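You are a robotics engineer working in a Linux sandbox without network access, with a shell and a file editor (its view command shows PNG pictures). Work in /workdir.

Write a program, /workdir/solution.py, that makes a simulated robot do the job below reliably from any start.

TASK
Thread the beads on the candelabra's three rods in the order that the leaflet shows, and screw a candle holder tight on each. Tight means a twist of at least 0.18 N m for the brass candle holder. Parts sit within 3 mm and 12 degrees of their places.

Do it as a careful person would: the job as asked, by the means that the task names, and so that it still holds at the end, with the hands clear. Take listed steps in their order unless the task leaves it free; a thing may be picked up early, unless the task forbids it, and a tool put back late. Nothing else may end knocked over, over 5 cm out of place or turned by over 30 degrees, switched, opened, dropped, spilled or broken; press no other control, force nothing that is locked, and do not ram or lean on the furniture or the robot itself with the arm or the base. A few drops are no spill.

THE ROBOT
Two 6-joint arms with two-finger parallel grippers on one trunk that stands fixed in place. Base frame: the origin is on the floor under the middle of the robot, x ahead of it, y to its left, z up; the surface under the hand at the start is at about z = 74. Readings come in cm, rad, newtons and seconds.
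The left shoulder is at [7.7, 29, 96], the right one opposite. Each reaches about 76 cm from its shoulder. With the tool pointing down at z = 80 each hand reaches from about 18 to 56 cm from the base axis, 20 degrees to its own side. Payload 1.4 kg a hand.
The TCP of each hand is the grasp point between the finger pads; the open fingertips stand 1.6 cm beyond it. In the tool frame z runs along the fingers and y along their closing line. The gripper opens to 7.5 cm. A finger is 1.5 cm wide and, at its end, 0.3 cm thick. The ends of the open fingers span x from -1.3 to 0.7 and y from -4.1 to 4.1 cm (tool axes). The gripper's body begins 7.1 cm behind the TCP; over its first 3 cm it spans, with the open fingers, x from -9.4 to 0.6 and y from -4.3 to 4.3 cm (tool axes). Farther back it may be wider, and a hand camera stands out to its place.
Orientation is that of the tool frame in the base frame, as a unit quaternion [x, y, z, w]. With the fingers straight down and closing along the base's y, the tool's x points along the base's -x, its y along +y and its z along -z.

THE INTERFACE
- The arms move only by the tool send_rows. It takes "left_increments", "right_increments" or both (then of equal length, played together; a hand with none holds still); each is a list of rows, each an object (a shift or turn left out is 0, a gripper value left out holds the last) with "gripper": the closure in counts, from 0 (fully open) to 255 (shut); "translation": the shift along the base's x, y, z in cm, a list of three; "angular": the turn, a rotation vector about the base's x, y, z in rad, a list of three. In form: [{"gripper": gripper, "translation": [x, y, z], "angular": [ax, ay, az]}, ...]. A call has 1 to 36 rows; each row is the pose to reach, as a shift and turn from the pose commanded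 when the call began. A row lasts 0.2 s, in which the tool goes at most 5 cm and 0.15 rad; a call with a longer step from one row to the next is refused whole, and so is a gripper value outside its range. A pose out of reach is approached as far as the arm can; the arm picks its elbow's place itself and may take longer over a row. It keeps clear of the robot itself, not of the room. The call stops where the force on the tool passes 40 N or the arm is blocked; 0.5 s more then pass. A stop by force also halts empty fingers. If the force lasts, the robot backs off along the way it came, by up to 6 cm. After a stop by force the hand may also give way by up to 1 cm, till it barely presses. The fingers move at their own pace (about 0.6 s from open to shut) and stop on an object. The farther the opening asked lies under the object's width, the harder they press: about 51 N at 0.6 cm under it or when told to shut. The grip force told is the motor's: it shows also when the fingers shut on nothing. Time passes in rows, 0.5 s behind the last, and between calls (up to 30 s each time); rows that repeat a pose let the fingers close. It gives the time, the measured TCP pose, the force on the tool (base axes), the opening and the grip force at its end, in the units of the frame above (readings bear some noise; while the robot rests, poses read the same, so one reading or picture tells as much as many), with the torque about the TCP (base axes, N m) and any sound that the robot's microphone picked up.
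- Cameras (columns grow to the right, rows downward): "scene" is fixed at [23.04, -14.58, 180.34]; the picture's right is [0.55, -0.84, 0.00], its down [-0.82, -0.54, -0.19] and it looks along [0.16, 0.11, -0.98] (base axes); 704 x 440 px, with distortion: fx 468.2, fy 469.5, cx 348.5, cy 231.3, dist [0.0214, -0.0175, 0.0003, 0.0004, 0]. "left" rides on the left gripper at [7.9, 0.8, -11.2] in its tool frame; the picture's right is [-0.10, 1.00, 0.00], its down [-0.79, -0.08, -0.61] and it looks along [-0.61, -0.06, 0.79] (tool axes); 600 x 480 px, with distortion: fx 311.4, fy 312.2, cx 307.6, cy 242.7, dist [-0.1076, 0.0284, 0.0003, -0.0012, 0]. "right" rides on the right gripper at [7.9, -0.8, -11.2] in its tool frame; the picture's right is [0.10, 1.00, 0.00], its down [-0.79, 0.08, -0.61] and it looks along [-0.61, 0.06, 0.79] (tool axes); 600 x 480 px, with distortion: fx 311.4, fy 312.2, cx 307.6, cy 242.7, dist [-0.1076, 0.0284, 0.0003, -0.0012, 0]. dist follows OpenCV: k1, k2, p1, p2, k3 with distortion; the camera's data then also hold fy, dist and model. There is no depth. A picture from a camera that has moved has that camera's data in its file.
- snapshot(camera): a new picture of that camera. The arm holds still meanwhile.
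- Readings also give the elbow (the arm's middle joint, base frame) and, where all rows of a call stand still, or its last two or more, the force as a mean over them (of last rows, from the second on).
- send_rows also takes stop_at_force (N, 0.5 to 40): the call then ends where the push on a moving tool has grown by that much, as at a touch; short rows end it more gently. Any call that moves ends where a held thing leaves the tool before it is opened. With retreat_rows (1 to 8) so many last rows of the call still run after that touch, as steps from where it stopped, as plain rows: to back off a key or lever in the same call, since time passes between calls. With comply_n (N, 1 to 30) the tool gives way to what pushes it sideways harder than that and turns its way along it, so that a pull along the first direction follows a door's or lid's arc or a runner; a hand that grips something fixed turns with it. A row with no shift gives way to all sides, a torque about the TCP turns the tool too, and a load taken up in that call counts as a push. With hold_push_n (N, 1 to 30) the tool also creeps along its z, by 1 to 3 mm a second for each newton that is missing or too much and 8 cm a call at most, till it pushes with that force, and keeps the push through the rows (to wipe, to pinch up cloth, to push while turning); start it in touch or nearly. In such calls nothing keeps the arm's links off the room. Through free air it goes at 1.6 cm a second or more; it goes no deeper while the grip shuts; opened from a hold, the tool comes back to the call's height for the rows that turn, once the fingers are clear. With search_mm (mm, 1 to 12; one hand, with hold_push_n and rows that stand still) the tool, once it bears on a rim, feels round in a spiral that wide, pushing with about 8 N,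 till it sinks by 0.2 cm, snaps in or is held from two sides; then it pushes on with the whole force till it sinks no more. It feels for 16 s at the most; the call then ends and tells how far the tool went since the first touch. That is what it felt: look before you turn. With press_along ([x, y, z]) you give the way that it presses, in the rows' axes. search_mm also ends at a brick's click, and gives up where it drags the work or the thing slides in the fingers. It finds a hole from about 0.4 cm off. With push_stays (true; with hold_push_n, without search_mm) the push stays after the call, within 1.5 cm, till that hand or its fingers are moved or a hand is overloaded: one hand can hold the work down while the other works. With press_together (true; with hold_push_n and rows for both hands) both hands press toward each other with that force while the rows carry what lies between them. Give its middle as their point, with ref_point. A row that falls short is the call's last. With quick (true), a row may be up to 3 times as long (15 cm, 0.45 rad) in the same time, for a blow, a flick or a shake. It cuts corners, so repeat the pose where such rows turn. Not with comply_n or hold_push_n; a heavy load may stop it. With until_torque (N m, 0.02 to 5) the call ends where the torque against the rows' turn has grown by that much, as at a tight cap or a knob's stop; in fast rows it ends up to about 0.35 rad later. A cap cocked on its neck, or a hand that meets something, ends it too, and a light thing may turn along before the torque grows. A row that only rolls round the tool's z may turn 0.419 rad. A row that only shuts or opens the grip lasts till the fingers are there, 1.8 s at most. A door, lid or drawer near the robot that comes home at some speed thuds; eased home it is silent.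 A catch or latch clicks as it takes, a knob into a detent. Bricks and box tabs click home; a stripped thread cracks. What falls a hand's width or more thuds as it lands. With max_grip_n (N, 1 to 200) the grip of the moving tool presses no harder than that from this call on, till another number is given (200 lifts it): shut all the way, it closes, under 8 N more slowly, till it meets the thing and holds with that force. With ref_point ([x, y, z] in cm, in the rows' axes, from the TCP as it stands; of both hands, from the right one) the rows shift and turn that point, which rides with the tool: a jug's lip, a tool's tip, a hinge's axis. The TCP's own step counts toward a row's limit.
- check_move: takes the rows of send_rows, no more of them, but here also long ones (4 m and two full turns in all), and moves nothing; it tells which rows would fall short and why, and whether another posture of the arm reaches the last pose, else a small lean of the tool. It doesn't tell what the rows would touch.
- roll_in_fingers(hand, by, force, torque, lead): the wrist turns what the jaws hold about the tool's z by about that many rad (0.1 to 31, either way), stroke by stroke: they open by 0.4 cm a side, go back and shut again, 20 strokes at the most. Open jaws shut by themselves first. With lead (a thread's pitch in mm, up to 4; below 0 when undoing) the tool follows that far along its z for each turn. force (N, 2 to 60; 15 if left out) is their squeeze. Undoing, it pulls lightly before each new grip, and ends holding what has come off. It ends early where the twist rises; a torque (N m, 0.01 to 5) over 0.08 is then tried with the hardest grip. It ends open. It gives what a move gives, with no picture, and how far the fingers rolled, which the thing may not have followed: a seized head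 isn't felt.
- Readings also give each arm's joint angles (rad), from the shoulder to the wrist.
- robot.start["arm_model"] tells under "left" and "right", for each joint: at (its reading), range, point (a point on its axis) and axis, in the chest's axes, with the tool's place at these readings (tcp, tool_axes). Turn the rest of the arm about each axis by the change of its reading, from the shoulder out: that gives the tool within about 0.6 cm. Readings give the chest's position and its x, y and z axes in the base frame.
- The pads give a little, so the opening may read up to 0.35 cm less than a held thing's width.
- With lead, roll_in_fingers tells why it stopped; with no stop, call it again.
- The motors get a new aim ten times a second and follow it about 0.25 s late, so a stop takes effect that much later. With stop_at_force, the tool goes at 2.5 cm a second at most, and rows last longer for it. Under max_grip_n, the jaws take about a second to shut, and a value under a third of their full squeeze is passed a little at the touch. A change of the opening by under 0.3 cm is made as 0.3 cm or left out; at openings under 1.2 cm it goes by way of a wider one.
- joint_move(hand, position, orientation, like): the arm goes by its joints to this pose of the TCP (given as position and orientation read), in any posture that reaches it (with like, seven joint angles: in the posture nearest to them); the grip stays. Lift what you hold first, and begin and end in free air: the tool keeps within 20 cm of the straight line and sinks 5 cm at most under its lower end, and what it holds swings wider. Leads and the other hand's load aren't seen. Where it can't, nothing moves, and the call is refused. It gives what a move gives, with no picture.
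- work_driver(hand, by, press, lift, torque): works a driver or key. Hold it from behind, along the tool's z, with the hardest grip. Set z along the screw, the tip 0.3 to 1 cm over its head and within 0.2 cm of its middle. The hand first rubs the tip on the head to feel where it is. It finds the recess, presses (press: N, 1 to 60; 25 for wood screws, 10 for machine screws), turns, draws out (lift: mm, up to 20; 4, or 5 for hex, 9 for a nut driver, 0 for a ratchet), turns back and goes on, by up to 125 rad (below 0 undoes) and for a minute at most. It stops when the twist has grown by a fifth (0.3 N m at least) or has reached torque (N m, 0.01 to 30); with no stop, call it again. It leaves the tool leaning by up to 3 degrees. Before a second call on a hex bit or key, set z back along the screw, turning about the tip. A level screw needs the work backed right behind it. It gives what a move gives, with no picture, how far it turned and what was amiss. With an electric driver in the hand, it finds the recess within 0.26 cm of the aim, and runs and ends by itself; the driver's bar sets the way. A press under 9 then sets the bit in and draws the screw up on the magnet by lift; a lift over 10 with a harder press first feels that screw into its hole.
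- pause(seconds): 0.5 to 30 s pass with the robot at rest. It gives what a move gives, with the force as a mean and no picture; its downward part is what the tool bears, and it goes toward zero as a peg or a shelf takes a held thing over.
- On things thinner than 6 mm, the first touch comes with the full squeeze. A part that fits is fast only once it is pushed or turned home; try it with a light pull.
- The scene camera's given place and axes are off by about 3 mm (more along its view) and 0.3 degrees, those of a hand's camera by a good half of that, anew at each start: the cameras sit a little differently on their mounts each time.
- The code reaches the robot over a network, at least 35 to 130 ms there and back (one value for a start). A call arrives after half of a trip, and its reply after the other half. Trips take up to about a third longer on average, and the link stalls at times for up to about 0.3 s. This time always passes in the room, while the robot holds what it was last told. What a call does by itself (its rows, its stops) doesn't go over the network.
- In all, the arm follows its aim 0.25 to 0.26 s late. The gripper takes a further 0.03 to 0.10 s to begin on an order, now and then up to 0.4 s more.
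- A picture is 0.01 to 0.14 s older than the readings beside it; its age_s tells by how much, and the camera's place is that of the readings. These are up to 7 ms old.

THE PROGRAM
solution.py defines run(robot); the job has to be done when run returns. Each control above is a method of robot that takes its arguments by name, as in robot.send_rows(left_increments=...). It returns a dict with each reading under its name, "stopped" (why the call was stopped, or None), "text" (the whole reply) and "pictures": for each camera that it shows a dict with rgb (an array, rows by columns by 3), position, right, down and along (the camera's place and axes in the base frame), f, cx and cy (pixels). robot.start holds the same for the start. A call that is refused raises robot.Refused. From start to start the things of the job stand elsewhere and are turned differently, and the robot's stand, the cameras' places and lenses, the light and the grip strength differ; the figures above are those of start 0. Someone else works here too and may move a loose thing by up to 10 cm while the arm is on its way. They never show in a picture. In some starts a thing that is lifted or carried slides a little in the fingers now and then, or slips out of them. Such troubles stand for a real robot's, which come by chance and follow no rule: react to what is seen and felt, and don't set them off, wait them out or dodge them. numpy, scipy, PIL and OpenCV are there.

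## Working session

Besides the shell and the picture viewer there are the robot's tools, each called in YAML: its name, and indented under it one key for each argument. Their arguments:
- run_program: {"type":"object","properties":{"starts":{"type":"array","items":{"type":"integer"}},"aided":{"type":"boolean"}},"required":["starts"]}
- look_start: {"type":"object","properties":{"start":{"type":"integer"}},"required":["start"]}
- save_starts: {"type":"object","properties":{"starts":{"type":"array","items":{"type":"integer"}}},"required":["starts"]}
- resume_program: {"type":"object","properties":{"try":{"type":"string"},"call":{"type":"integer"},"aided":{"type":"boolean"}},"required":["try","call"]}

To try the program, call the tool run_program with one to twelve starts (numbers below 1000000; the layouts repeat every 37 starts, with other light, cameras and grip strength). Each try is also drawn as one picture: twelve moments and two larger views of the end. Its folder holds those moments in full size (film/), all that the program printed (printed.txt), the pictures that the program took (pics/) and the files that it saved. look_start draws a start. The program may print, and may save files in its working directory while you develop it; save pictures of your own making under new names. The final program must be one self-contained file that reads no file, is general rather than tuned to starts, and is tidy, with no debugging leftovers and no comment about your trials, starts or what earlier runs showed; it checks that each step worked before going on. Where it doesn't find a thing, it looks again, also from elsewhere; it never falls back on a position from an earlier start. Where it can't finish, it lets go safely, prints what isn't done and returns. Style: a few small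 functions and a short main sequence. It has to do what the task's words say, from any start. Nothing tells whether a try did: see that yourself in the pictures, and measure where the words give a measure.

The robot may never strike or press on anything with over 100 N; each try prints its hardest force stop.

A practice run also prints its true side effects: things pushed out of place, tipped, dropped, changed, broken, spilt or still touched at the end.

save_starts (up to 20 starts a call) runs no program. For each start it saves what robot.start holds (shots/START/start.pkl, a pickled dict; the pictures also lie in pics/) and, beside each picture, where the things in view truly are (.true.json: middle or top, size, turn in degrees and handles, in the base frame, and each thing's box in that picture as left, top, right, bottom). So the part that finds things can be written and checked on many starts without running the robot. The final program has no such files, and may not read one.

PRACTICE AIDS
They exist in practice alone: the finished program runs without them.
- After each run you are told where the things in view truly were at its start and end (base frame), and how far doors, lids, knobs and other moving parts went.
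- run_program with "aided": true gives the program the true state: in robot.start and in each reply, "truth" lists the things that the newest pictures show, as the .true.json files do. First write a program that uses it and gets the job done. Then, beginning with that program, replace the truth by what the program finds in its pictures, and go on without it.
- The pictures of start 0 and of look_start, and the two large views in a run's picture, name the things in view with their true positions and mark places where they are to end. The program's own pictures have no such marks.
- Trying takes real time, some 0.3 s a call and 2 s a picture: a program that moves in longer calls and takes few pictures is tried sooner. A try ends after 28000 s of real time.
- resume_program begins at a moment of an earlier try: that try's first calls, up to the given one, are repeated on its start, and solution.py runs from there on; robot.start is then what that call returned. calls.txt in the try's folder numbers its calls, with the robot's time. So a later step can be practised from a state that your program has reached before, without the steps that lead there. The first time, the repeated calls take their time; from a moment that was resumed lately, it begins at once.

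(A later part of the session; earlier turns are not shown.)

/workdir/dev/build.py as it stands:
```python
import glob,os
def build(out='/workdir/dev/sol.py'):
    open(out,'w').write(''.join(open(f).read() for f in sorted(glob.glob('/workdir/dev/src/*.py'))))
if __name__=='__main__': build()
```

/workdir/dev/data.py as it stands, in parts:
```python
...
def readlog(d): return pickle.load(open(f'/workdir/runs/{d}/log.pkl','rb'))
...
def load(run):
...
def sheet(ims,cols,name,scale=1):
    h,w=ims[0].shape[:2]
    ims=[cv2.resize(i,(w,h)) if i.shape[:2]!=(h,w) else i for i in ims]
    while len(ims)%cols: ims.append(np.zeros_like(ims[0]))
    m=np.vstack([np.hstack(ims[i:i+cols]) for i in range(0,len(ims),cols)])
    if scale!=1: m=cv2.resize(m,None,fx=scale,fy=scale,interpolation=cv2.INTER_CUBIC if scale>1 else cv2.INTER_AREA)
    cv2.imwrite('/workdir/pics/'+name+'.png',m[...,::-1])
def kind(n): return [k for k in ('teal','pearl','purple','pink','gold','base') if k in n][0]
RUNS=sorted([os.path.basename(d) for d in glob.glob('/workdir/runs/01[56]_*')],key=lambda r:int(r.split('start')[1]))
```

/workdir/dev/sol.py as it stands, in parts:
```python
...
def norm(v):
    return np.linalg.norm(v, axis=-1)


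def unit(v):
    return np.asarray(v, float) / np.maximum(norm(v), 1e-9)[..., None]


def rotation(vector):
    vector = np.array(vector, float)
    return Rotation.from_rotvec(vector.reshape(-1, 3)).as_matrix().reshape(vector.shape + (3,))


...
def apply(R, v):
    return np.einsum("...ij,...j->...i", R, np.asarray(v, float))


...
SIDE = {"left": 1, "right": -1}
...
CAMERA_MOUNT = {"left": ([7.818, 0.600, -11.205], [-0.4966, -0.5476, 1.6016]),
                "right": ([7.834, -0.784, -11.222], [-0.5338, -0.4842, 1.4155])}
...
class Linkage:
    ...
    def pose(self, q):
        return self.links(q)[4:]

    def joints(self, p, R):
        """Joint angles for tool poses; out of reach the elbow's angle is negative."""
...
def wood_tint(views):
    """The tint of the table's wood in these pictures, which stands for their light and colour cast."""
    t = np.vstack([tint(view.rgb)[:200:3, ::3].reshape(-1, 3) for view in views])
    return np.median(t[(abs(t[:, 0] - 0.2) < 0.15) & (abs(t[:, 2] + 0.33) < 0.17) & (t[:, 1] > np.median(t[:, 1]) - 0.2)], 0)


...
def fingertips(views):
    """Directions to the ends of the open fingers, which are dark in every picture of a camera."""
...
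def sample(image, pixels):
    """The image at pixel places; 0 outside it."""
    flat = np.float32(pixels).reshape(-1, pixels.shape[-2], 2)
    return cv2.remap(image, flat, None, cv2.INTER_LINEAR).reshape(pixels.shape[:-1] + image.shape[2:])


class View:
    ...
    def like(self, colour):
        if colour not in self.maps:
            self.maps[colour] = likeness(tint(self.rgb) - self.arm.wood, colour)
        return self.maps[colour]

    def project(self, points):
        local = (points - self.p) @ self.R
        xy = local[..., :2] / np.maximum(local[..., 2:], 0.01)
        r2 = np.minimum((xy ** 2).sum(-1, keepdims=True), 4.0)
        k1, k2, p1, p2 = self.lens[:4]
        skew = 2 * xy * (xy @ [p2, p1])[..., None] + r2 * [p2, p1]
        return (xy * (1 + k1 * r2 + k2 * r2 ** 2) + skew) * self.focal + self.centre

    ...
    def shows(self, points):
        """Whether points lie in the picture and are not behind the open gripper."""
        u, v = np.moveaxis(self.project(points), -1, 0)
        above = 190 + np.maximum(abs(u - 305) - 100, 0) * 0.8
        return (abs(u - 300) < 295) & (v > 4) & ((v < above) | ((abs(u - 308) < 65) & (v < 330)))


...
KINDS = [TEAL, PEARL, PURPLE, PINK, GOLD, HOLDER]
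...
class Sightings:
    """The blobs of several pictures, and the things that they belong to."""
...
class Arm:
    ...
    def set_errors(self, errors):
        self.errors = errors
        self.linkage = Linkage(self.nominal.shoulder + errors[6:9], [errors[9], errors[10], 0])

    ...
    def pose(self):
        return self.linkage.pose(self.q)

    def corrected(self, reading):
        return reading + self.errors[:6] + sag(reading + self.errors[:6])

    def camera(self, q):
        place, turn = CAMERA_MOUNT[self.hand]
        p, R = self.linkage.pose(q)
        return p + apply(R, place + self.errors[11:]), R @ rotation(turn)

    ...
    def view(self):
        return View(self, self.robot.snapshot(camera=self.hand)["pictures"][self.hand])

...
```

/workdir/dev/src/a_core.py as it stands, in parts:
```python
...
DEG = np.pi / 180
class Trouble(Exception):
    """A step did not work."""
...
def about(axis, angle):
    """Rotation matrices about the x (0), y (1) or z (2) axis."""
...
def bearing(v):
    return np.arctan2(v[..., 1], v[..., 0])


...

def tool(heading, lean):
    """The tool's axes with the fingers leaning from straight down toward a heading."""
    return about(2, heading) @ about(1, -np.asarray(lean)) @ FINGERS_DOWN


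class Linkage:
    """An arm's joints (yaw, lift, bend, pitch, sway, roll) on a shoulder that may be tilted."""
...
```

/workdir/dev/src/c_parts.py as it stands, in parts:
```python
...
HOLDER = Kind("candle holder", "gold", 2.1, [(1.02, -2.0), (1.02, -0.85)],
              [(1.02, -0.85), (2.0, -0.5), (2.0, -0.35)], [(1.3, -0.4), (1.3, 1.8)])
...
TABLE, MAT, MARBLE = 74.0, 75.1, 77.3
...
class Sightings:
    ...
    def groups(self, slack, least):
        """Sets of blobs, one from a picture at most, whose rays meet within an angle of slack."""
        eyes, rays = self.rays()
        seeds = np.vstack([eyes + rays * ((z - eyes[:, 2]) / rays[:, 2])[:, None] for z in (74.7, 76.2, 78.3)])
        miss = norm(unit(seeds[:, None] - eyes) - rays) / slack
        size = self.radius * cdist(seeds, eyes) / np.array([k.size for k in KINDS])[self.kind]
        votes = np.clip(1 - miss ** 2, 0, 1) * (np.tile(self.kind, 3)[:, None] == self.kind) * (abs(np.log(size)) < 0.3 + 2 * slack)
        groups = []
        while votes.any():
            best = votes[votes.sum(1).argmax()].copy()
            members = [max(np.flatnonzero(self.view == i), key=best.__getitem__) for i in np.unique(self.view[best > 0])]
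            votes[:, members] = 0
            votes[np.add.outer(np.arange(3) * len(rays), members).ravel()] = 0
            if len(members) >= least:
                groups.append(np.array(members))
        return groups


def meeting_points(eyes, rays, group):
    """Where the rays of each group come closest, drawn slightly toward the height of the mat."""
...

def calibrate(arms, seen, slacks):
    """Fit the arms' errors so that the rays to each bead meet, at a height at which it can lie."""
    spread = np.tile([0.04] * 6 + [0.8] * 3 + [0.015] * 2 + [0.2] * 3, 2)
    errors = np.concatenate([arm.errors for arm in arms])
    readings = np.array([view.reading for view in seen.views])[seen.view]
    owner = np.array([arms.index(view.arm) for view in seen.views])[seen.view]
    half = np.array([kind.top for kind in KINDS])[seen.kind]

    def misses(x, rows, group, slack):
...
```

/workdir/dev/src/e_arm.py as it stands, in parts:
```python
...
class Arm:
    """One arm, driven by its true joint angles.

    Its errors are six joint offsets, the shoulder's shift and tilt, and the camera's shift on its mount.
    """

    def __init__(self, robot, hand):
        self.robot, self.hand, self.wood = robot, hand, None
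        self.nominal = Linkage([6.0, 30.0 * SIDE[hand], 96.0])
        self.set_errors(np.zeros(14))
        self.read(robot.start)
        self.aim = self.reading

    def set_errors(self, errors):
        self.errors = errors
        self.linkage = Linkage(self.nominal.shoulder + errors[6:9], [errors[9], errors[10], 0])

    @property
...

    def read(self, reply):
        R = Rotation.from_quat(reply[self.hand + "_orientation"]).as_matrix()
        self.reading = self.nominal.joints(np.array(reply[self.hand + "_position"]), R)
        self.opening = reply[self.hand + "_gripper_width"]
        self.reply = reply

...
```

```bash
cd /workdir/dev; cat > /tmp/s4.py <<'E'
import sys; sys.path.insert(0,'/workdir/dev')
from data import *
TIPS=np.array([[.55,-3.88,1.3],[.55,3.88,1.3]])
out={}
for run in RUNS:
    arms,V,L=load(run)
    for h,a in arms.items():
        W=[v for v in V if v.arm is a]; a.wood=wood_tint(W[:6]); seen=Sightings(W); tips=fingertips(W)
        rd=np.array([v.reading for v in W])[seen.view]
        spread=np.array([0.04]*6+[0.8]*3+[0.015]*2+[0.25]*3); x=np.zeros(14)
        def rays(x):
            a.set_errors(x); e,R=a.camera(a.corrected(rd)); return e,apply(R,seen.line)
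        for gate in (.15,.08,.04,.02,.012):
            e,r=rays(x); rows=[];P=[]
            for i in range(len(r)):
                T=[t['centre'] for t in W[seen.view[i]].truth if kind(t['name']) in KINDS[seen.kind[i]].name]
                if T:
                    d=norm(unit(np.array(T)-e[i])-r[i])
                    if d.min()<gate: rows.append(i); P.append(T[d.argmin()])
            P=np.array(P)
            def res(x):
                e,r=rays(x); return (unit(P-e[rows])-r[rows])
            def f(x):
                r=np.r_[res(x).ravel()/max(gate/5,.003),(unit(TIPS-CAMERA_MOUNT[h][0]-x[11:])@rotation(CAMERA_MOUNT[h][1])-tips).ravel()/.001]
                return np.r_[np.sign(r)*np.sqrt(np.log1p(r**2)),x/spread]
            x=least_squares(f,x,x_scale=spread).x
        print(run[4:],h[0],len(rows),'%.2f'%(np.median(norm(res(x)))*311),x,a.wood); out[run,h]=x
pickle.dump(out,open('truecal.pkl','wb'))
for h in SIDE:
    X=np.array([v for k,v in out.items() if k[1]==h]); print(X.mean(0)); print(X.std(0))
E
python3 /tmp/s4.py
```

```text
start0 l 107 0.83 [ 0.002  0.013  0.002  0.076 -0.005 -0.052  2.001 -0.008 -0.724 -0.001 -0.018  0.326  0.249 -0.331] [ 0.118  5.234 -0.225]
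start0 r 115 0.98 [-0.022  0.005  0.007  0.02   0.085 -0.035  0.75  -0.458  0.395 -0.013 -0.006  0.132  0.223 -0.178] [ 0.179  5.089 -0.281]
start1 l 94 0.73 [ 0.001  0.019 -0.012 -0.039 -0.016 -0.023 -1.225  0.175 -0.347 -0.005 -0.029 -0.426 -0.012  0.372] [ 0.205  5.136 -0.312]
start1 r 113 0.88 [ 0.007  0.005  0.014 -0.018 -0.017  0.042  0.019  0.241  0.029 -0.    -0.023 -0.159  0.048 -0.199] [ 0.199  5.045 -0.297]
start2 l 101 0.84 [ 0.016 -0.001 -0.009 -0.017 -0.036  0.016 -0.757  0.109 -0.529  0.002 -0.015  0.173  0.253 -0.246] [ 0.15   5.05  -0.273]
start2 r 106 0.80 [ 0.001  0.     0.006  0.006  0.016  0.014  0.295 -0.059 -0.294 -0.003 -0.019 -0.075  0.107 -0.023] [ 0.224  5.111 -0.317]
start3 l 110 0.85 [ 0.003  0.012 -0.002  0.049 -0.008  0.035  1.088  0.226 -0.719 -0.002 -0.024  0.174  0.154  0.088] [ 0.169  5.119 -0.299]
start3 r 108 0.90 [-0.002  0.004  0.012 -0.034 -0.006  0.005 -0.498  0.255  0.017 -0.006 -0.02   0.064 -0.218 -0.173] [ 0.18   4.703 -0.3  ]Traceback (most recent call last):
  File "/tmp/s4.py", line 16, in <module>
    T=[t['centre'] for t in W[seen.view[i]].truth if kind(t['name']) in KINDS[seen.kind[i]].name]
                                                     ~~~~^^^^^^^^^^^
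  File "/workdir/dev/data.py", line 28, in kind
    def kind(n): return [k for k in ('teal','pearl','purple','pink','gold','base') if k in n][0]
                        ~~~~~~~~~~~~~~~~~~~~~~~~~~~~~~~~~~~~~~~~~~~~~~~~~~~~~~~~~~~~~~~~~~~~~^^^
IndexError: list index out of range
```

```bash
cd /workdir/dev; sed -i "s/('teal','pearl','purple','pink','gold','base') if k in n\]/('teal','pearl','purple','pink','gold','base','holder',n) if k in n]/" data.py; python3 /tmp/s4.py | tail -22; python3 - <<'E'
import sys; sys.path.insert(0,'/workdir/dev')
from data import *
names=set()
for run in RUNS:
    for e in readlog(run):
        for t in e['r'].get('truth') or []:
            if t['name'] not in names: names.add(t['name']); print(run,t)
E
```

```text
start7 l 95 1.02 [ 0.011  0.014 -0.016 -0.043 -0.016 -0.021 -1.631 -0.1   -0.649 -0.004 -0.029 -0.175  0.099  0.325] [ 0.159  5.209 -0.293]
start7 r 96 0.94 [-0.005 -0.005  0.008 -0.01   0.013  0.045 -0.11   0.12  -0.164 -0.005 -0.014 -0.091  0.063  0.071] [ 0.216  5.11  -0.32 ]
start8 l 87 0.73 [ 0.012  0.004 -0.003 -0.011 -0.04   0.026 -0.349  0.401 -0.348  0.003 -0.019  0.032  0.105  0.136] [ 0.189  5.18  -0.302]
start8 r 114 0.80 [ 0.006  0.01  -0.006  0.007 -0.013  0.044  0.167  0.207 -0.351 -0.001 -0.022  0.324 -0.057 -0.433] [ 0.191  5.075 -0.302]
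start14 l 96 0.74 [-0.001 -0.001  0.011  0.091  0.003  0.028  2.436  0.125 -0.611 -0.003 -0.011 -0.02   0.243 -0.026] [ 0.144  5.117 -0.293]
start14 r 98 0.96 [-0.002  0.001  0.004  0.066  0.025  0.043  1.904 -0.02  -0.079 -0.01  -0.007 -0.049 -0.031 -0.106] [ 0.166  5.1   -0.281]
start15 l 119 0.88 [ 0.004  0.005  0.008 -0.004 -0.009 -0.013  0.123  0.099 -0.126 -0.003 -0.015 -0.045  0.141  0.188] [ 0.164  5.116 -0.293]
start15 r 112 0.95 [ 0.012  0.005 -0.008 -0.045 -0.037 -0.033 -1.171 -0.014 -0.105  0.002 -0.014 -0.094  0.089  0.056] [ 0.226  5.017 -0.316]
start18 l 97 1.06 [ 0.003  0.016  0.006 -0.038  0.004 -0.008 -0.794 -0.063  0.062 -0.004 -0.024 -0.038  0.304  0.043] [ 0.18   4.912 -0.279]
start18 r 126 0.87 [ 0.001 -0.001 -0.007  0.052 -0.026  0.032  1.195  0.573 -0.209 -0.003 -0.004  0.065 -0.016 -0.373] [ 0.229  4.878 -0.288]
start19 l 111 0.89 [ 0.015  0.007 -0.002 -0.01  -0.037 -0.054 -0.144  0.068 -0.267 -0.007 -0.012  0.17   0.16  -0.201] [ 0.17   5.113 -0.247]
start19 r 108 1.00 [-0.002  0.002  0.011  0.009  0.001  0.027  0.619  0.206  0.117 -0.003 -0.01   0.113  0.13  -0.295] [ 0.185  5.045 -0.275]
start22 l 111 0.63 [ 0.01  -0.002 -0.007  0.    -0.023  0.02  -0.182  0.226 -0.56  -0.005 -0.012 -0.442  0.12   0.385] [ 0.196  4.977 -0.295]
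start22 r 114 0.80 [-0.01   0.005 -0.004  0.033  0.035 -0.058  0.693 -0.369 -0.242 -0.009 -0.016 -0.011 -0.057  0.136] [ 0.201  4.908 -0.306]
start25 l 100 0.85 [ 0.007 -0.003 -0.005  0.024 -0.016  0.043  0.342  0.332 -0.754 -0.004 -0.012  0.076  0.064 -0.043] [ 0.182  5.238 -0.26 ]
start25 r 99 0.96 [ 0.     0.016 -0.005  0.024 -0.    -0.009  0.452 -0.084 -0.344  0.    -0.024 -0.098  0.054  0.117] [ 0.169  5.092 -0.28 ]
start36 l 130 1.11 [ 0.001  0.003  0.003  0.025 -0.001 -0.005  0.796  0.216 -0.327 -0.007 -0.011 -0.092  0.063  0.073] [ 0.196  5.14  -0.278]
start36 r 114 0.80 [-0.006  0.006  0.003  0.019  0.033  0.033  0.573 -0.212 -0.189 -0.    -0.015  0.06  -0.104 -0.318] [ 0.189  5.006 -0.277]
[ 0.006  0.007 -0.002  0.008 -0.016 -0.001  0.131  0.139 -0.454 -0.003 -0.018 -0.022  0.149  0.059]
[0.005 0.007 0.008 0.041 0.014 0.03  1.15  0.14  0.242 0.003 0.006 0.218 0.087 0.22 ]
[-0.002  0.004  0.003  0.01   0.008  0.012  0.376  0.03  -0.109 -0.004 -0.015  0.014  0.018 -0.132]
[0.008 0.005 0.007 0.03  0.031 0.034 0.73  0.269 0.201 0.004 0.006 0.126 0.11  0.184]
015_start0 {'name': 'candelabra base', 'centre': [47.6, -1.6, 83.5], 'size': [23.0, 8.4, 16.7], 'yaw': -80.0, 'tilt': 0, 'foot_top_z': [75.1, 91.8]}
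015_start0 {'name': 'gold spacer bead', 'centre': [47.3, 20.6, 75.6], 'size': [1.9, 1.9, 1.1], 'yaw': 93.0, 'tilt': 0, 'foot_top_z': [75.1, 76.2]}
015_start0 {'name': 'large teal bead', 'centre': [46.8, -21.4, 76.6], 'size': [3.2, 3.2, 3.0], 'yaw': -117.0, 'tilt': 0, 'foot_top_z': [75.1, 78.1]}
015_start0 {'name': 'pink faceted bead', 'centre': [55.6, -32.9, 76.0], 'size': [2.6, 2.6, 1.8], 'yaw': -118.0, 'tilt': 0, 'foot_top_z': [75.1, 76.9]}
015_start0 {'name': 'large cream pearl', 'centre': [46.6, 35.3, 75.1], 'size': [2.4, 2.4, 2.1], 'yaw': -170.0, 'tilt': 0, 'foot_top_z': [74.0, 76.1]}
015_start0 {'name': 'purple barrel bead', 'centre': [54.7, -18.6, 76.4], 'size': [2.0, 2.0, 2.6], 'yaw': -24.0, 'tilt': 0, 'foot_top_z': [75.1, 77.7]}
016_start7 {'name': 'brass candle holder', 'centre': [25.2, 20.8, 77.0], 'size': [4.0, 4.0, 3.8], 'yaw': -24.0, 'tilt': 0, 'foot_top_z': [75.1, 78.9]}
016_start7 {'name': 'brown project board', 'centre': [32.7, 4.3, 74.5], 'size': [70.0, 29.0, 1.1], 'yaw': -79.0, 'tilt': 0, 'foot_top_z': [74.0, 75.1]}
016_start7 {'name': 'candelabra leaflet', 'centre': [63.0, 1.4, 87.3], 'size': [42.0, 19.3, 26.5], 'yaw': -80.0, 'tilt': 0, 'foot_top_z': [74.0, 100.5]}
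```

```bash
cd /workdir/dev; python3 - <<'E'
s=open('src/c_parts.py').read()
a=s.index('def calibrate(')
s=s[:a]+'''def calibrate(arms, seen, slacks, board=None):
    """Fit the arms' errors so that the rays to each bead meet, at the height at which it lies."""
    usual, spread = np.tile(USUAL_ERRORS, 2)
    errors = np.concatenate([arm.errors for arm in arms])
    readings = np.array([view.reading for view in seen.views])[seen.view]
    owner = np.array([arms.index(view.arm) for view in seen.views])[seen.view]
    tips = [fingertips([view for view in seen.views if view.arm is arm]) for arm in arms]

    def misses(x, rows, group, heights, leeway, noise):
        eyes, rays = np.zeros((2, len(rows), 3))
        for i, arm in enumerate(arms):
            arm.set_errors(x.reshape(2, -1)[i])
            own = owner[rows] == i
            eyes[own], axes = arm.camera(arm.corrected(readings[rows[own]]))
            rays[own] = apply(axes, seen.line[rows[own]])
        points = meeting_points(eyes, rays, group)
        r = np.r_[(unit(points[group] - eyes) - rays).ravel() / noise, (points[:, 2] - heights) / leeway,
                  np.ravel([arm.tip_lines() - seen_at for arm, seen_at in zip(arms, tips)]) / 0.001]
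        return np.r_[np.sign(r) * np.sqrt(2 * np.log1p(r ** 2 / 2)), (x - usual) / spread]

    for slack in slacks:
        found = [(g, p) for g, p in seen.groups(slack, 3) if seen.kind_of(g) is not HOLDER and abs(p[2] - 76) < 2 + 20 * slack]
        if len(found) < 6:
            raise Trouble("saw too few beads to calibrate the arms")
        groups, points = zip(*found)
        heights = np.array([seen.kind_of(g).top for g in groups]) + (board.level(np.array(points)) if board else MAT - 0.2)
        terms = (np.concatenate(groups), np.repeat(np.arange(len(groups)), [len(g) for g in groups]),
                 heights, 0.1 if board else 0.6, max(slack / 5, 0.0025))
        errors = least_squares(misses, errors, x_scale=spread, max_nfev=12, args=terms).x
        misses(errors, *terms)
        for view in seen.views:
            view.place()
'''
s=s.replace('''                groups.append(np.array(members))
        return groups
''','''                groups.append((np.array(members), meeting_points(eyes[members], rays[members], np.zeros(len(members), int))[0]))
        return groups

    def kind_of(self, group):
        return KINDS[self.kind[group[0]]]
''').replace('whose rays meet within an angle of slack."""','whose rays meet within an angle of slack, and where."""')
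open('src/c_parts.py','w').write(s)
s=open('src/a_core.py').read()
s=s.replace('''

def tool(heading''','''FINGERTIPS = np.array([[0.55, -3.88, 1.3], [0.55, 3.88, 1.3]])
USUAL_ERRORS = np.array([[0, 0.005, 0, 0, 0, 0, 0, 0, -0.3, -0.003, -0.016, 0, 0, 0],  # their means and spreads
                         [0.01] * 3 + [0.04] * 3 + [1.0, 0.3, 0.3, 0.005, 0.007] + [0.25] * 3])


def tool(heading''',1)
open('src/a_core.py','w').write(s)
s=open('src/e_arm.py').read()
s=s.replace('self.set_errors(np.zeros(14))','self.set_errors(USUAL_ERRORS[0])')
s=s.replace('''    def read(self, reply):''','''    def tip_lines(self):
        place, turn = CAMERA_MOUNT[self.hand]
        return unit(FINGERTIPS - place - self.errors[11:]) @ rotation(turn)

    def read(self, reply):''')
open('src/e_arm.py','w').write(s)
open('src/d_scene.py','w').write('''

# ---------------------------------------------------------------- the board, the candelabra and the leaflet

CELL = 0.5
PLAN = np.stack(np.meshgrid(np.arange(5, 100, CELL), np.arange(-75, 75, CELL), indexing="ij"), -1)


def plan_view(views, colour, height):
    """How much each cell of a level plane looks like a colour in the pictures that show it."""
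    points = np.dstack([PLAN, np.full(PLAN.shape[:2], height)])
    weights = np.array([view.shows(points) for view in views])
    likes = np.array([sample(view.like(colour), view.project(points)) for view in views])
    return np.float32((weights * likes).sum(0) / (weights.sum(0) + 0.3))


def best_rectangle(plan, half, yaws, rim_behind=2.0):
    """Middle, yaw and contrast of the rectangle that stands out most from its rim."""
    span = np.arange(-int((norm(half) + 3) / CELL), int((norm(half) + 3) / CELL) + 1) * CELL
    cells = np.stack(np.meshgrid(span, span, indexing="ij"), -1)

    def best_at(yaw):
        x, y = np.moveaxis(cells @ about(2, yaw)[:2, :2], -1, 0)
        outside = np.maximum(abs(x) - half[0], abs(y) - half[1])
        inner = np.clip(0.5 - outside / CELL, 0, 1) * (outside > -3)
        rim = np.clip(0.5 + outside / CELL, 0, 1) * (outside < 2) * (x < half[0] + rim_behind)
        contrast = cv2.filter2D(plan, -1, inner / inner.sum() - rim / rim.sum(), borderType=cv2.BORDER_CONSTANT)
        return PLAN.reshape(-1, 2)[contrast.argmax()], yaw, contrast.max()

    yaw = max(map(best_at, yaws), key=lambda found: found[2])[1]
    return max(map(best_at, yaw + np.linspace(-3, 3, 9) * DEG), key=lambda found: found[2])


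class Board:
    """The felt board. Its x axis points away from the robot, to where the leaflet stands."""

    HALF = np.array([14.5, 35.0])

    def __init__(self, views):
        yaws = np.arange(-40, 41, 4) * DEG
        middle, yaw, contrast = best_rectangle(plan_view(views, "felt", MAT), self.HALF - 0.6, yaws)
        self.middle, self.axes = np.r_[middle, 0], about(2, yaw)
        behind = self.local(np.dstack([PLAN, 0 * PLAN[..., 0]]))[..., 0] - self.HALF[0]
        paper = plan_view(views, "pale", TABLE) * (abs(behind - 8) < 10)
        self.leaflet = best_rectangle(paper, np.array([1.5, 21.0]), yaw + np.arange(-12, 13, 4) * DEG, 0)
        self.contrast = contrast

    def local(self, points):
        return (points - self.middle) @ self.axes

    def outside(self, points):
        return (abs(self.local(points)[..., :2]) - self.HALF).max(-1)

    def level(self, points):
        """The height of the surface under points."""
        return np.where(self.outside(points) < 0, MAT, TABLE)
''')
E
python3 build.py; cat > t_scene.py <<'E'
from data import *
import time
def umeyama(A,B):
    a,b=A.mean(0),B.mean(0); R=Rotation.align_vectors(B-b,A-a)[0]; return R,b-R.apply(a)
def truths(V):
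    T=[]
    for v in V[::-1]:
        for t in v.truth:
            if not any(t['name']==u['name'] and norm(np.subtract(t['centre'],u['centre']))<1 for u in T): T.append(t)
    return T
def score(seen,T):
    X=np.array([p for g,p in seen.groups(.015,3)]); P=np.array([t['centre'] for t in T if kind(t['name']) in('teal','pearl','purple','pink','gold')])
    D=cdist(P,X); j=D.argmin(1); ok=D.min(1)<2
    for it in range(2):
        R,t=umeyama(X[j][ok],P[ok]); e=norm(R.apply(X[j])+t-P); ok=e<.7
    return R,t,e,(X[j]-P)[ok,2]
if __name__=='__main__':
  ims=[]; out={}
  for run in RUNS:
    arms,V,L=load(run); A=list(arms.values()); T=truths(V)
    for a in A: a.wood=wood_tint([v for v in V[:12] if v.arm is a])
    t0=time.time(); seen=Sightings(V[:12]); calibrate(A,seen,(.15,.1,.06,.03,.02)); t1=time.time(); b=Board(V[:12]); pale=plan_view(V[:12],'pale',MARBLE)
    base=best_rectangle(pale*(b.outside(np.dstack([PLAN,0*PLAN[...,0]]))<3),np.array([4.2,11.5]),np.arange(-90,90,6)*DEG); t2=time.time()
    R,t,e,dz=score(seen,T); print(run,'%.1f %.1f'%(t1-t0,t2-t1),R.as_rotvec(),'e %.2f %d dz %.2f %.2f'%(np.median(e),(e>.7).sum(),dz.mean(),dz.std()))
    for name,f in (('board',(b.middle[:2],bearing(b.axes[:,0]),b.contrast)),('leaflet',(b.leaflet[0]+about(2,b.leaflet[1])[:2,0]*8.1,)+b.leaflet[1:]),('base',base)):
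        for u in T:
            if name in u['name']: print('   ',name,(R.apply(np.r_[f[0],75])+t-u['centre'])[:2],'%.1f'%((f[1]/DEG+R.as_rotvec()[2]/DEG-u['yaw'])%180-90),end='')
        print(' c %.2f'%f[2],end='')
    ims.append(np.uint8(255*np.dstack([plan_view(V[:12],'felt',MAT),pale,plan_view(V[:12],'pale',TABLE)]))[::-1,::-1])
    seen=Sightings(V); calibrate(A,seen,(.03,.02,.012),b); R,t,e,dz=score(seen,T); print('\n    ',R.as_rotvec(),'e %.2f %.2f %d dz %.2f %.2f'%(np.median(e),e[e<.7].max(),(e>.7).sum(),dz.mean(),dz.std()))
    out[run]=([a.errors for a in A],[a.wood for a in A],b,R,t,base)
  pickle.dump(out,open('scene.pkl','wb')); sheet(ims,4,'a',1.5)
E
python3 t_scene.py
```

```text
015_start0 3.2 1.6 [ 0.005  0.005 -0.007] e 0.35 2 dz 0.06 0.19
 c 0.69 c 0.80    base [-0.201 -0.09 ] 0.1 c 0.79
     [-0.001  0.004 -0.01 ] e 0.10 0.24 0 dz 0.03 0.12
015_start1 2.6 1.3 [-0.003  0.003  0.004] e 0.23 3 dz -0.12 0.18
 c 0.63 c 0.82    base [-0.047 -0.433] -0.5 c 0.72
     [0.    0.002 0.007] e 0.14 0.30 0 dz 0.03 0.14
015_start2 2.5 1.4 [-0.002 -0.003  0.005] e 0.20 3 dz -0.10 0.13
 c 0.66 c 0.78    base [-0.46   0.046] 0.5 c 0.79
     [-0.     0.001  0.008] e 0.13 0.27 0 dz -0.00 0.14
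016_start3 2.7 1.4 [-0.002 -0.001 -0.002] e 0.29 1 dz -0.03 0.14
 c 0.66 c 0.78    base [-0.412  0.173] -0.8 c 0.77
     [-0.002 -0.    -0.001] e 0.14 0.32 0 dz 0.05 0.13
016_start7 3.1 1.5 [ 0.009 -0.013  0.003] e 0.22 7 dz -0.24 0.20
    board [-0.226 -0.134] -0.3 c 0.65    leaflet [-0.034 -0.762] -0.1 c 0.82    base [-0.13   0.081] -0.3 c 0.78
     [ 0.003 -0.002  0.006] e 0.16 0.50 0 dz -0.02 0.17
016_start8 3.2 1.3 [ 0.001 -0.     0.006] e 0.14 3 dz -0.11 0.11
 c 0.64 c 0.82    base [-0.004 -0.121] 0.3 c 0.71
     [-0.002  0.001  0.008] e 0.11 0.30 1 dz 0.04 0.14
016_start14 2.6 1.4 [0. 0. 0.] e nan 0 dz nan nan
 c 0.70 c 0.78    base [nan nan] 0.5 c 0.78/workdir/dev/t_scene.py:4: RuntimeWarning: Mean of empty slice.
  a,b=A.mean(0),B.mean(0); R=Rotation.align_vectors(B-b,A-a)[0]; return R,b-R.apply(a)
numpy/_core/_methods.py:136: RuntimeWarning: invalid value encountered in divide
  ret = um.true_divide(
/workdir/dev/t_scene.py:24: RuntimeWarning: Mean of empty slice.
  R,t,e,dz=score(seen,T); print(run,'%.1f %.1f'%(t1-t0,t2-t1),R.as_rotvec(),'e %.2f %d dz %.2f %.2f'%(np.median(e),(e>.7).sum(),dz.mean(),dz.std()))
numpy/_core/_methods.py:144: RuntimeWarning: invalid value encountered in scalar divide
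  ret = ret.dtype.type(ret / rcount)
numpy/_core/_methods.py:222: RuntimeWarning: Degrees of freedom <= 0 for slice
  ret = _var(a, axis=axis, dtype=dtype, out=out, ddof=ddof,
numpy/_core/_methods.py:180: RuntimeWarning: invalid value encountered in divide
  arrmean = um.true_divide(arrmean, div, out=arrmean,
numpy/_core/_methods.py:214: RuntimeWarning: invalid value encountered in scalar divide
  ret = ret.dtype.type(ret / rcount)
Traceback (most recent call last):
  File "/workdir/dev/t_scene.py", line 30, in <module>
    seen=Sightings(V); calibrate(A,seen,(.03,.02,.012),b); R,t,e,dz=score(seen,T); print('\n    ',R.as_rotvec(),'e %.2f %.2f %d dz %.2f %.2f'%(np.median(e),e[e<.7].max(),(e>.7).sum(),dz.mean(),dz.std()))
                                                                                                                                                            ~~~~~~~~~~~^^
ValueError: zero-size array to reduction operation maximum which has no identity
```

View /workdir/pics/a.png

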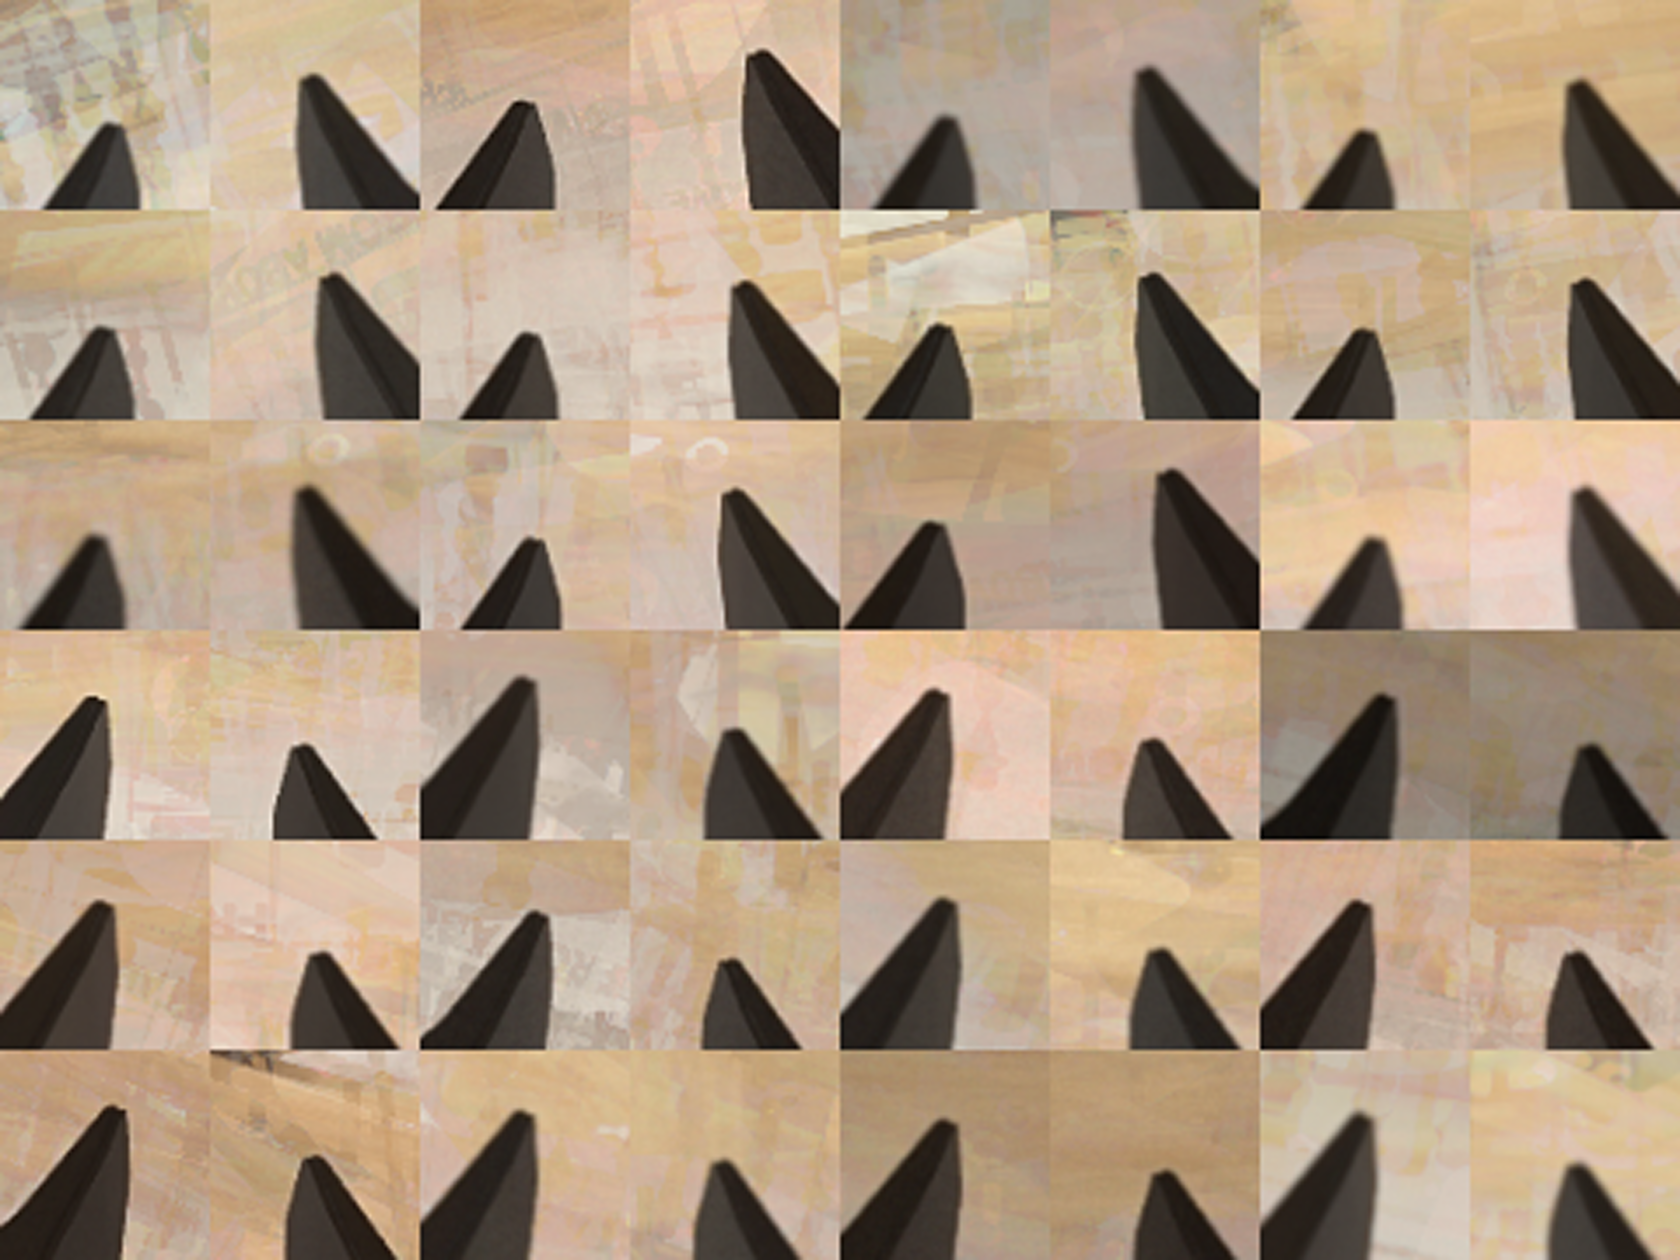

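```bash
cd /workdir/dev; cat > /tmp/s5.py <<'E'
import sys; sys.path.insert(0,'/workdir/dev')
from data import *
C=pickle.load(open('truecal.pkl','rb')); arms,V,L=load(RUNS[0])
for P in ([30,20,95],[40,15,85],[45,15,80],[45,0,85],[35,25,80],[35,15,85]):
  for lean in (0,.5):
    D=[]
    for (run,h),x in C.items():
        a=arms[h]; a.set_errors(x); p=np.array(P)*[1,SIDE[h],1]; q=a.nominal.joints(p,tool(0,lean)); D.append(a.linkage.pose(a.corrected(q))[0]-p)
    print(P,lean,np.mean(D,0),np.std(D,0),q)
E
python3 /tmp/s5.py
```

```text
[30, 20, 95] 0 [-0.095  0.032 -0.154] [0.135 0.339 0.129] [ 0.339  0.117  1.58   1.204 -0.    -0.339]
[30, 20, 95] 0.5 [-0.191  0.024 -0.347] [0.195 0.453 0.441] [ 0.466 -0.31   1.992  0.766 -0.217 -0.416]
[40, 15, 85] 0 [-0.046  0.019 -0.174] [0.105 0.404 0.108] [ 0.372  0.625  1.285  0.992 -0.    -0.372]
[40, 15, 85] 0.5 [-0.133  0.007 -0.321] [0.147 0.508 0.446] [ 0.465  0.256  1.865  0.326 -0.217 -0.415]
[45, 15, 80] 0 [-0.038  0.017 -0.188] [0.087 0.394 0.109] [ 0.333  0.877  1.052  0.972 -0.    -0.333]
[45, 15, 80] 0.5 [-0.119  0.006 -0.313] [0.125 0.482 0.456] [ 0.406  0.511  1.732  0.193 -0.191 -0.361]
[45, 0, 85] 0 [-0.57   0.038 -0.551] [0.21  0.932 0.117] [ 0.605  1.349 -0.061  1.613 -0.    -0.605]
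[45, 0, 85] 0.5 [-0.044  0.014 -0.507] [0.235 0.755 0.435] [ 0.71   0.705  1.17   0.634 -0.318 -0.646]
[35, 25, 80] 0 [-0.034  0.003 -0.098] [0.105 0.183 0.143] [ 0.149  0.468  1.767  0.667 -0.    -0.149]
[35, 25, 80] 0.5 [-0.114 -0.003 -0.233] [0.125 0.235 0.451] [ 0.198  0.124  2.298 -0.012 -0.095 -0.175]
[35, 15, 85] 0 [-0.04   0.002 -0.163] [0.125 0.447 0.113] [ 0.422  0.461  1.545  0.896 -0.    -0.422]
[35, 15, 85] 0.5 [-0.115 -0.01  -0.321] [0.181 0.574 0.428] [ 0.542  0.108  2.044  0.312 -0.25  -0.487]
```

```bash
cd /workdir/dev; python3 - <<'E'
s=open('src/e_arm.py').read()
s=s.replace('''        self.linkage = Linkage(self.nominal.shoulder + errors[6:9], [errors[9], errors[10], 0])
''','''        self.linkage = Linkage(self.nominal.shoulder, [errors[9], errors[10], 0])
        drift = self.linkage.pose(self.corrected(PLAIN_POSTURE))[0] - self.nominal.pose(PLAIN_POSTURE)[0]
        self.linkage.shoulder += errors[6:9] - drift
''').replace("Its errors are six joint offsets, the shoulder's shift and tilt, and the camera's shift on its mount.","Its errors are six joint offsets, the TCP's shift in a plain posture, the shoulder's tilt and the\n    camera's shift on its mount.")
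open('src/e_arm.py','w').write(s)
s=open('src/a_core.py').read()
s=s.replace('0, 0, -0.3, -0.003','0, 0, -0.1, -0.003').replace('[1.0, 0.3, 0.3, 0.005, 0.007]','[0.15] * 3 + [0.005, 0.007]').replace('USUAL_ERRORS = ','PLAIN_POSTURE = np.array([0.0, 0.5, 1.6, 0.8, 0.0, 0.0])\nUSUAL_ERRORS = ')
open('src/a_core.py','w').write(s)
E
python3 build.py; python3 t_scene.py
```

```text
015_start0 4.0 1.8 [0.003 0.011 0.   ] e 0.21 1 dz 0.13 0.22
 c 0.74 c 0.79    base [ 0.046 -0.223] -0.2 c 0.78
     [-0.001  0.004 -0.004] e 0.11 0.23 0 dz 0.03 0.12
015_start1 2.9 1.4 [-0.003  0.004  0.002] e 0.21 3 dz -0.08 0.17
 c 0.64 c 0.82    base [-0.001 -0.36 ] -0.6 c 0.73
     [0. 0. 0.] e 0.13 0.30 0 dz 0.03 0.14
015_start2 2.9 1.3 [-0.003  0.001  0.002] e 0.14 3 dz -0.03 0.15
 c 0.68 c 0.75    base [-0.454  0.288] 0.4 c 0.79
     [-0.001  0.002  0.001] e 0.14 0.31 0 dz 0.01 0.15
016_start3 2.5 1.1 [-0.004  0.003  0.001] e 0.27 2 dz 0.05 0.16
 c 0.69 c 0.77    base [-0.036  0.052] -0.7 c 0.77
     [-0.002 -0.002 -0.001] e 0.14 0.32 0 dz 0.05 0.13
016_start7 3.5 1.3 [ 0.009 -0.01   0.001] e 0.19 6 dz -0.02 0.20
    board [-0.156 -0.316] 0.3 c 0.68    leaflet [0.01  0.096] 0.6 c 0.82    base [-0.058 -0.111] 0.3 c 0.79
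     [ 0.003 -0.002  0.002] e 0.16 0.49 0 dz -0.00 0.17
016_start8 3.5 1.3 [-0.     0.003  0.003] e 0.13 3 dz -0.05 0.12
 c 0.66 c 0.80    base [-0.038  0.262] 0.2 c 0.71
     [-0.001  0.001  0.002] e 0.11 0.27 1 dz 0.03 0.13
016_start14 3.1 1.3 [0.    0.005 0.003] e 0.22 1 dz 0.07 0.16
 c 0.71 c 0.78    base [-0.108  0.106] 0.7 c 0.78
     [-0.     0.002  0.001] e 0.11 0.25 1 dz 0.00 0.12
016_start15 3.0 1.4 [0.002 0.    0.005] e 0.14 1 dz -0.17 0.15
 c 0.68 c 0.78    base [-0.244 -0.127] -0.2 c 0.79
     [-0.003  0.005  0.005] e 0.15 0.32 0 dz 0.01 0.15
016_start18 3.2 1.2 [-0.004  0.005 -0.006] e 0.20 0 dz 0.02 0.20
 c 0.59 c 0.73    base [-0.382  0.187] 0.9 c 0.64
     [0.    0.005 0.004] e 0.12 0.47 0 dz 0.03 0.14
016_start19 3.1 1.3 [0.002 0.011 0.001] e 0.16 2 dz -0.03 0.17
 c 0.67 c 0.76    base [-0.105 -0.036] 0.3 c 0.73
     [-0.002 -0.    -0.001] e 0.14 0.35 0 dz 0.05 0.15
016_start22 2.5 1.3 [-0.003  0.007  0.002] e 0.13 0 dz -0.10 0.19
 c 0.69 c 0.79    base [-0.401  0.054] -0.4 c 0.77
     [-0.001  0.005 -0.001] e 0.09 0.35 0 dz 0.02 0.15
016_start25 2.5 1.3 [-0.006  0.001  0.001] e 0.17 1 dz -0.02 0.19
 c 0.67 c 0.80    base [0.031 0.028] -0.2 c 0.77
     [0.    0.002 0.001] e 0.13 0.29 0 dz 0.02 0.13
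016_start36 2.9 1.2 [-0.     0.007  0.002] e 0.18 0 dz -0.01 0.15
 c 0.69 c 0.75    base [-0.358  0.2  ] 0.4 c 0.75
     [-0.003  0.004 -0.   ] e 0.15 0.22 0 dz 0.06 0.14
```

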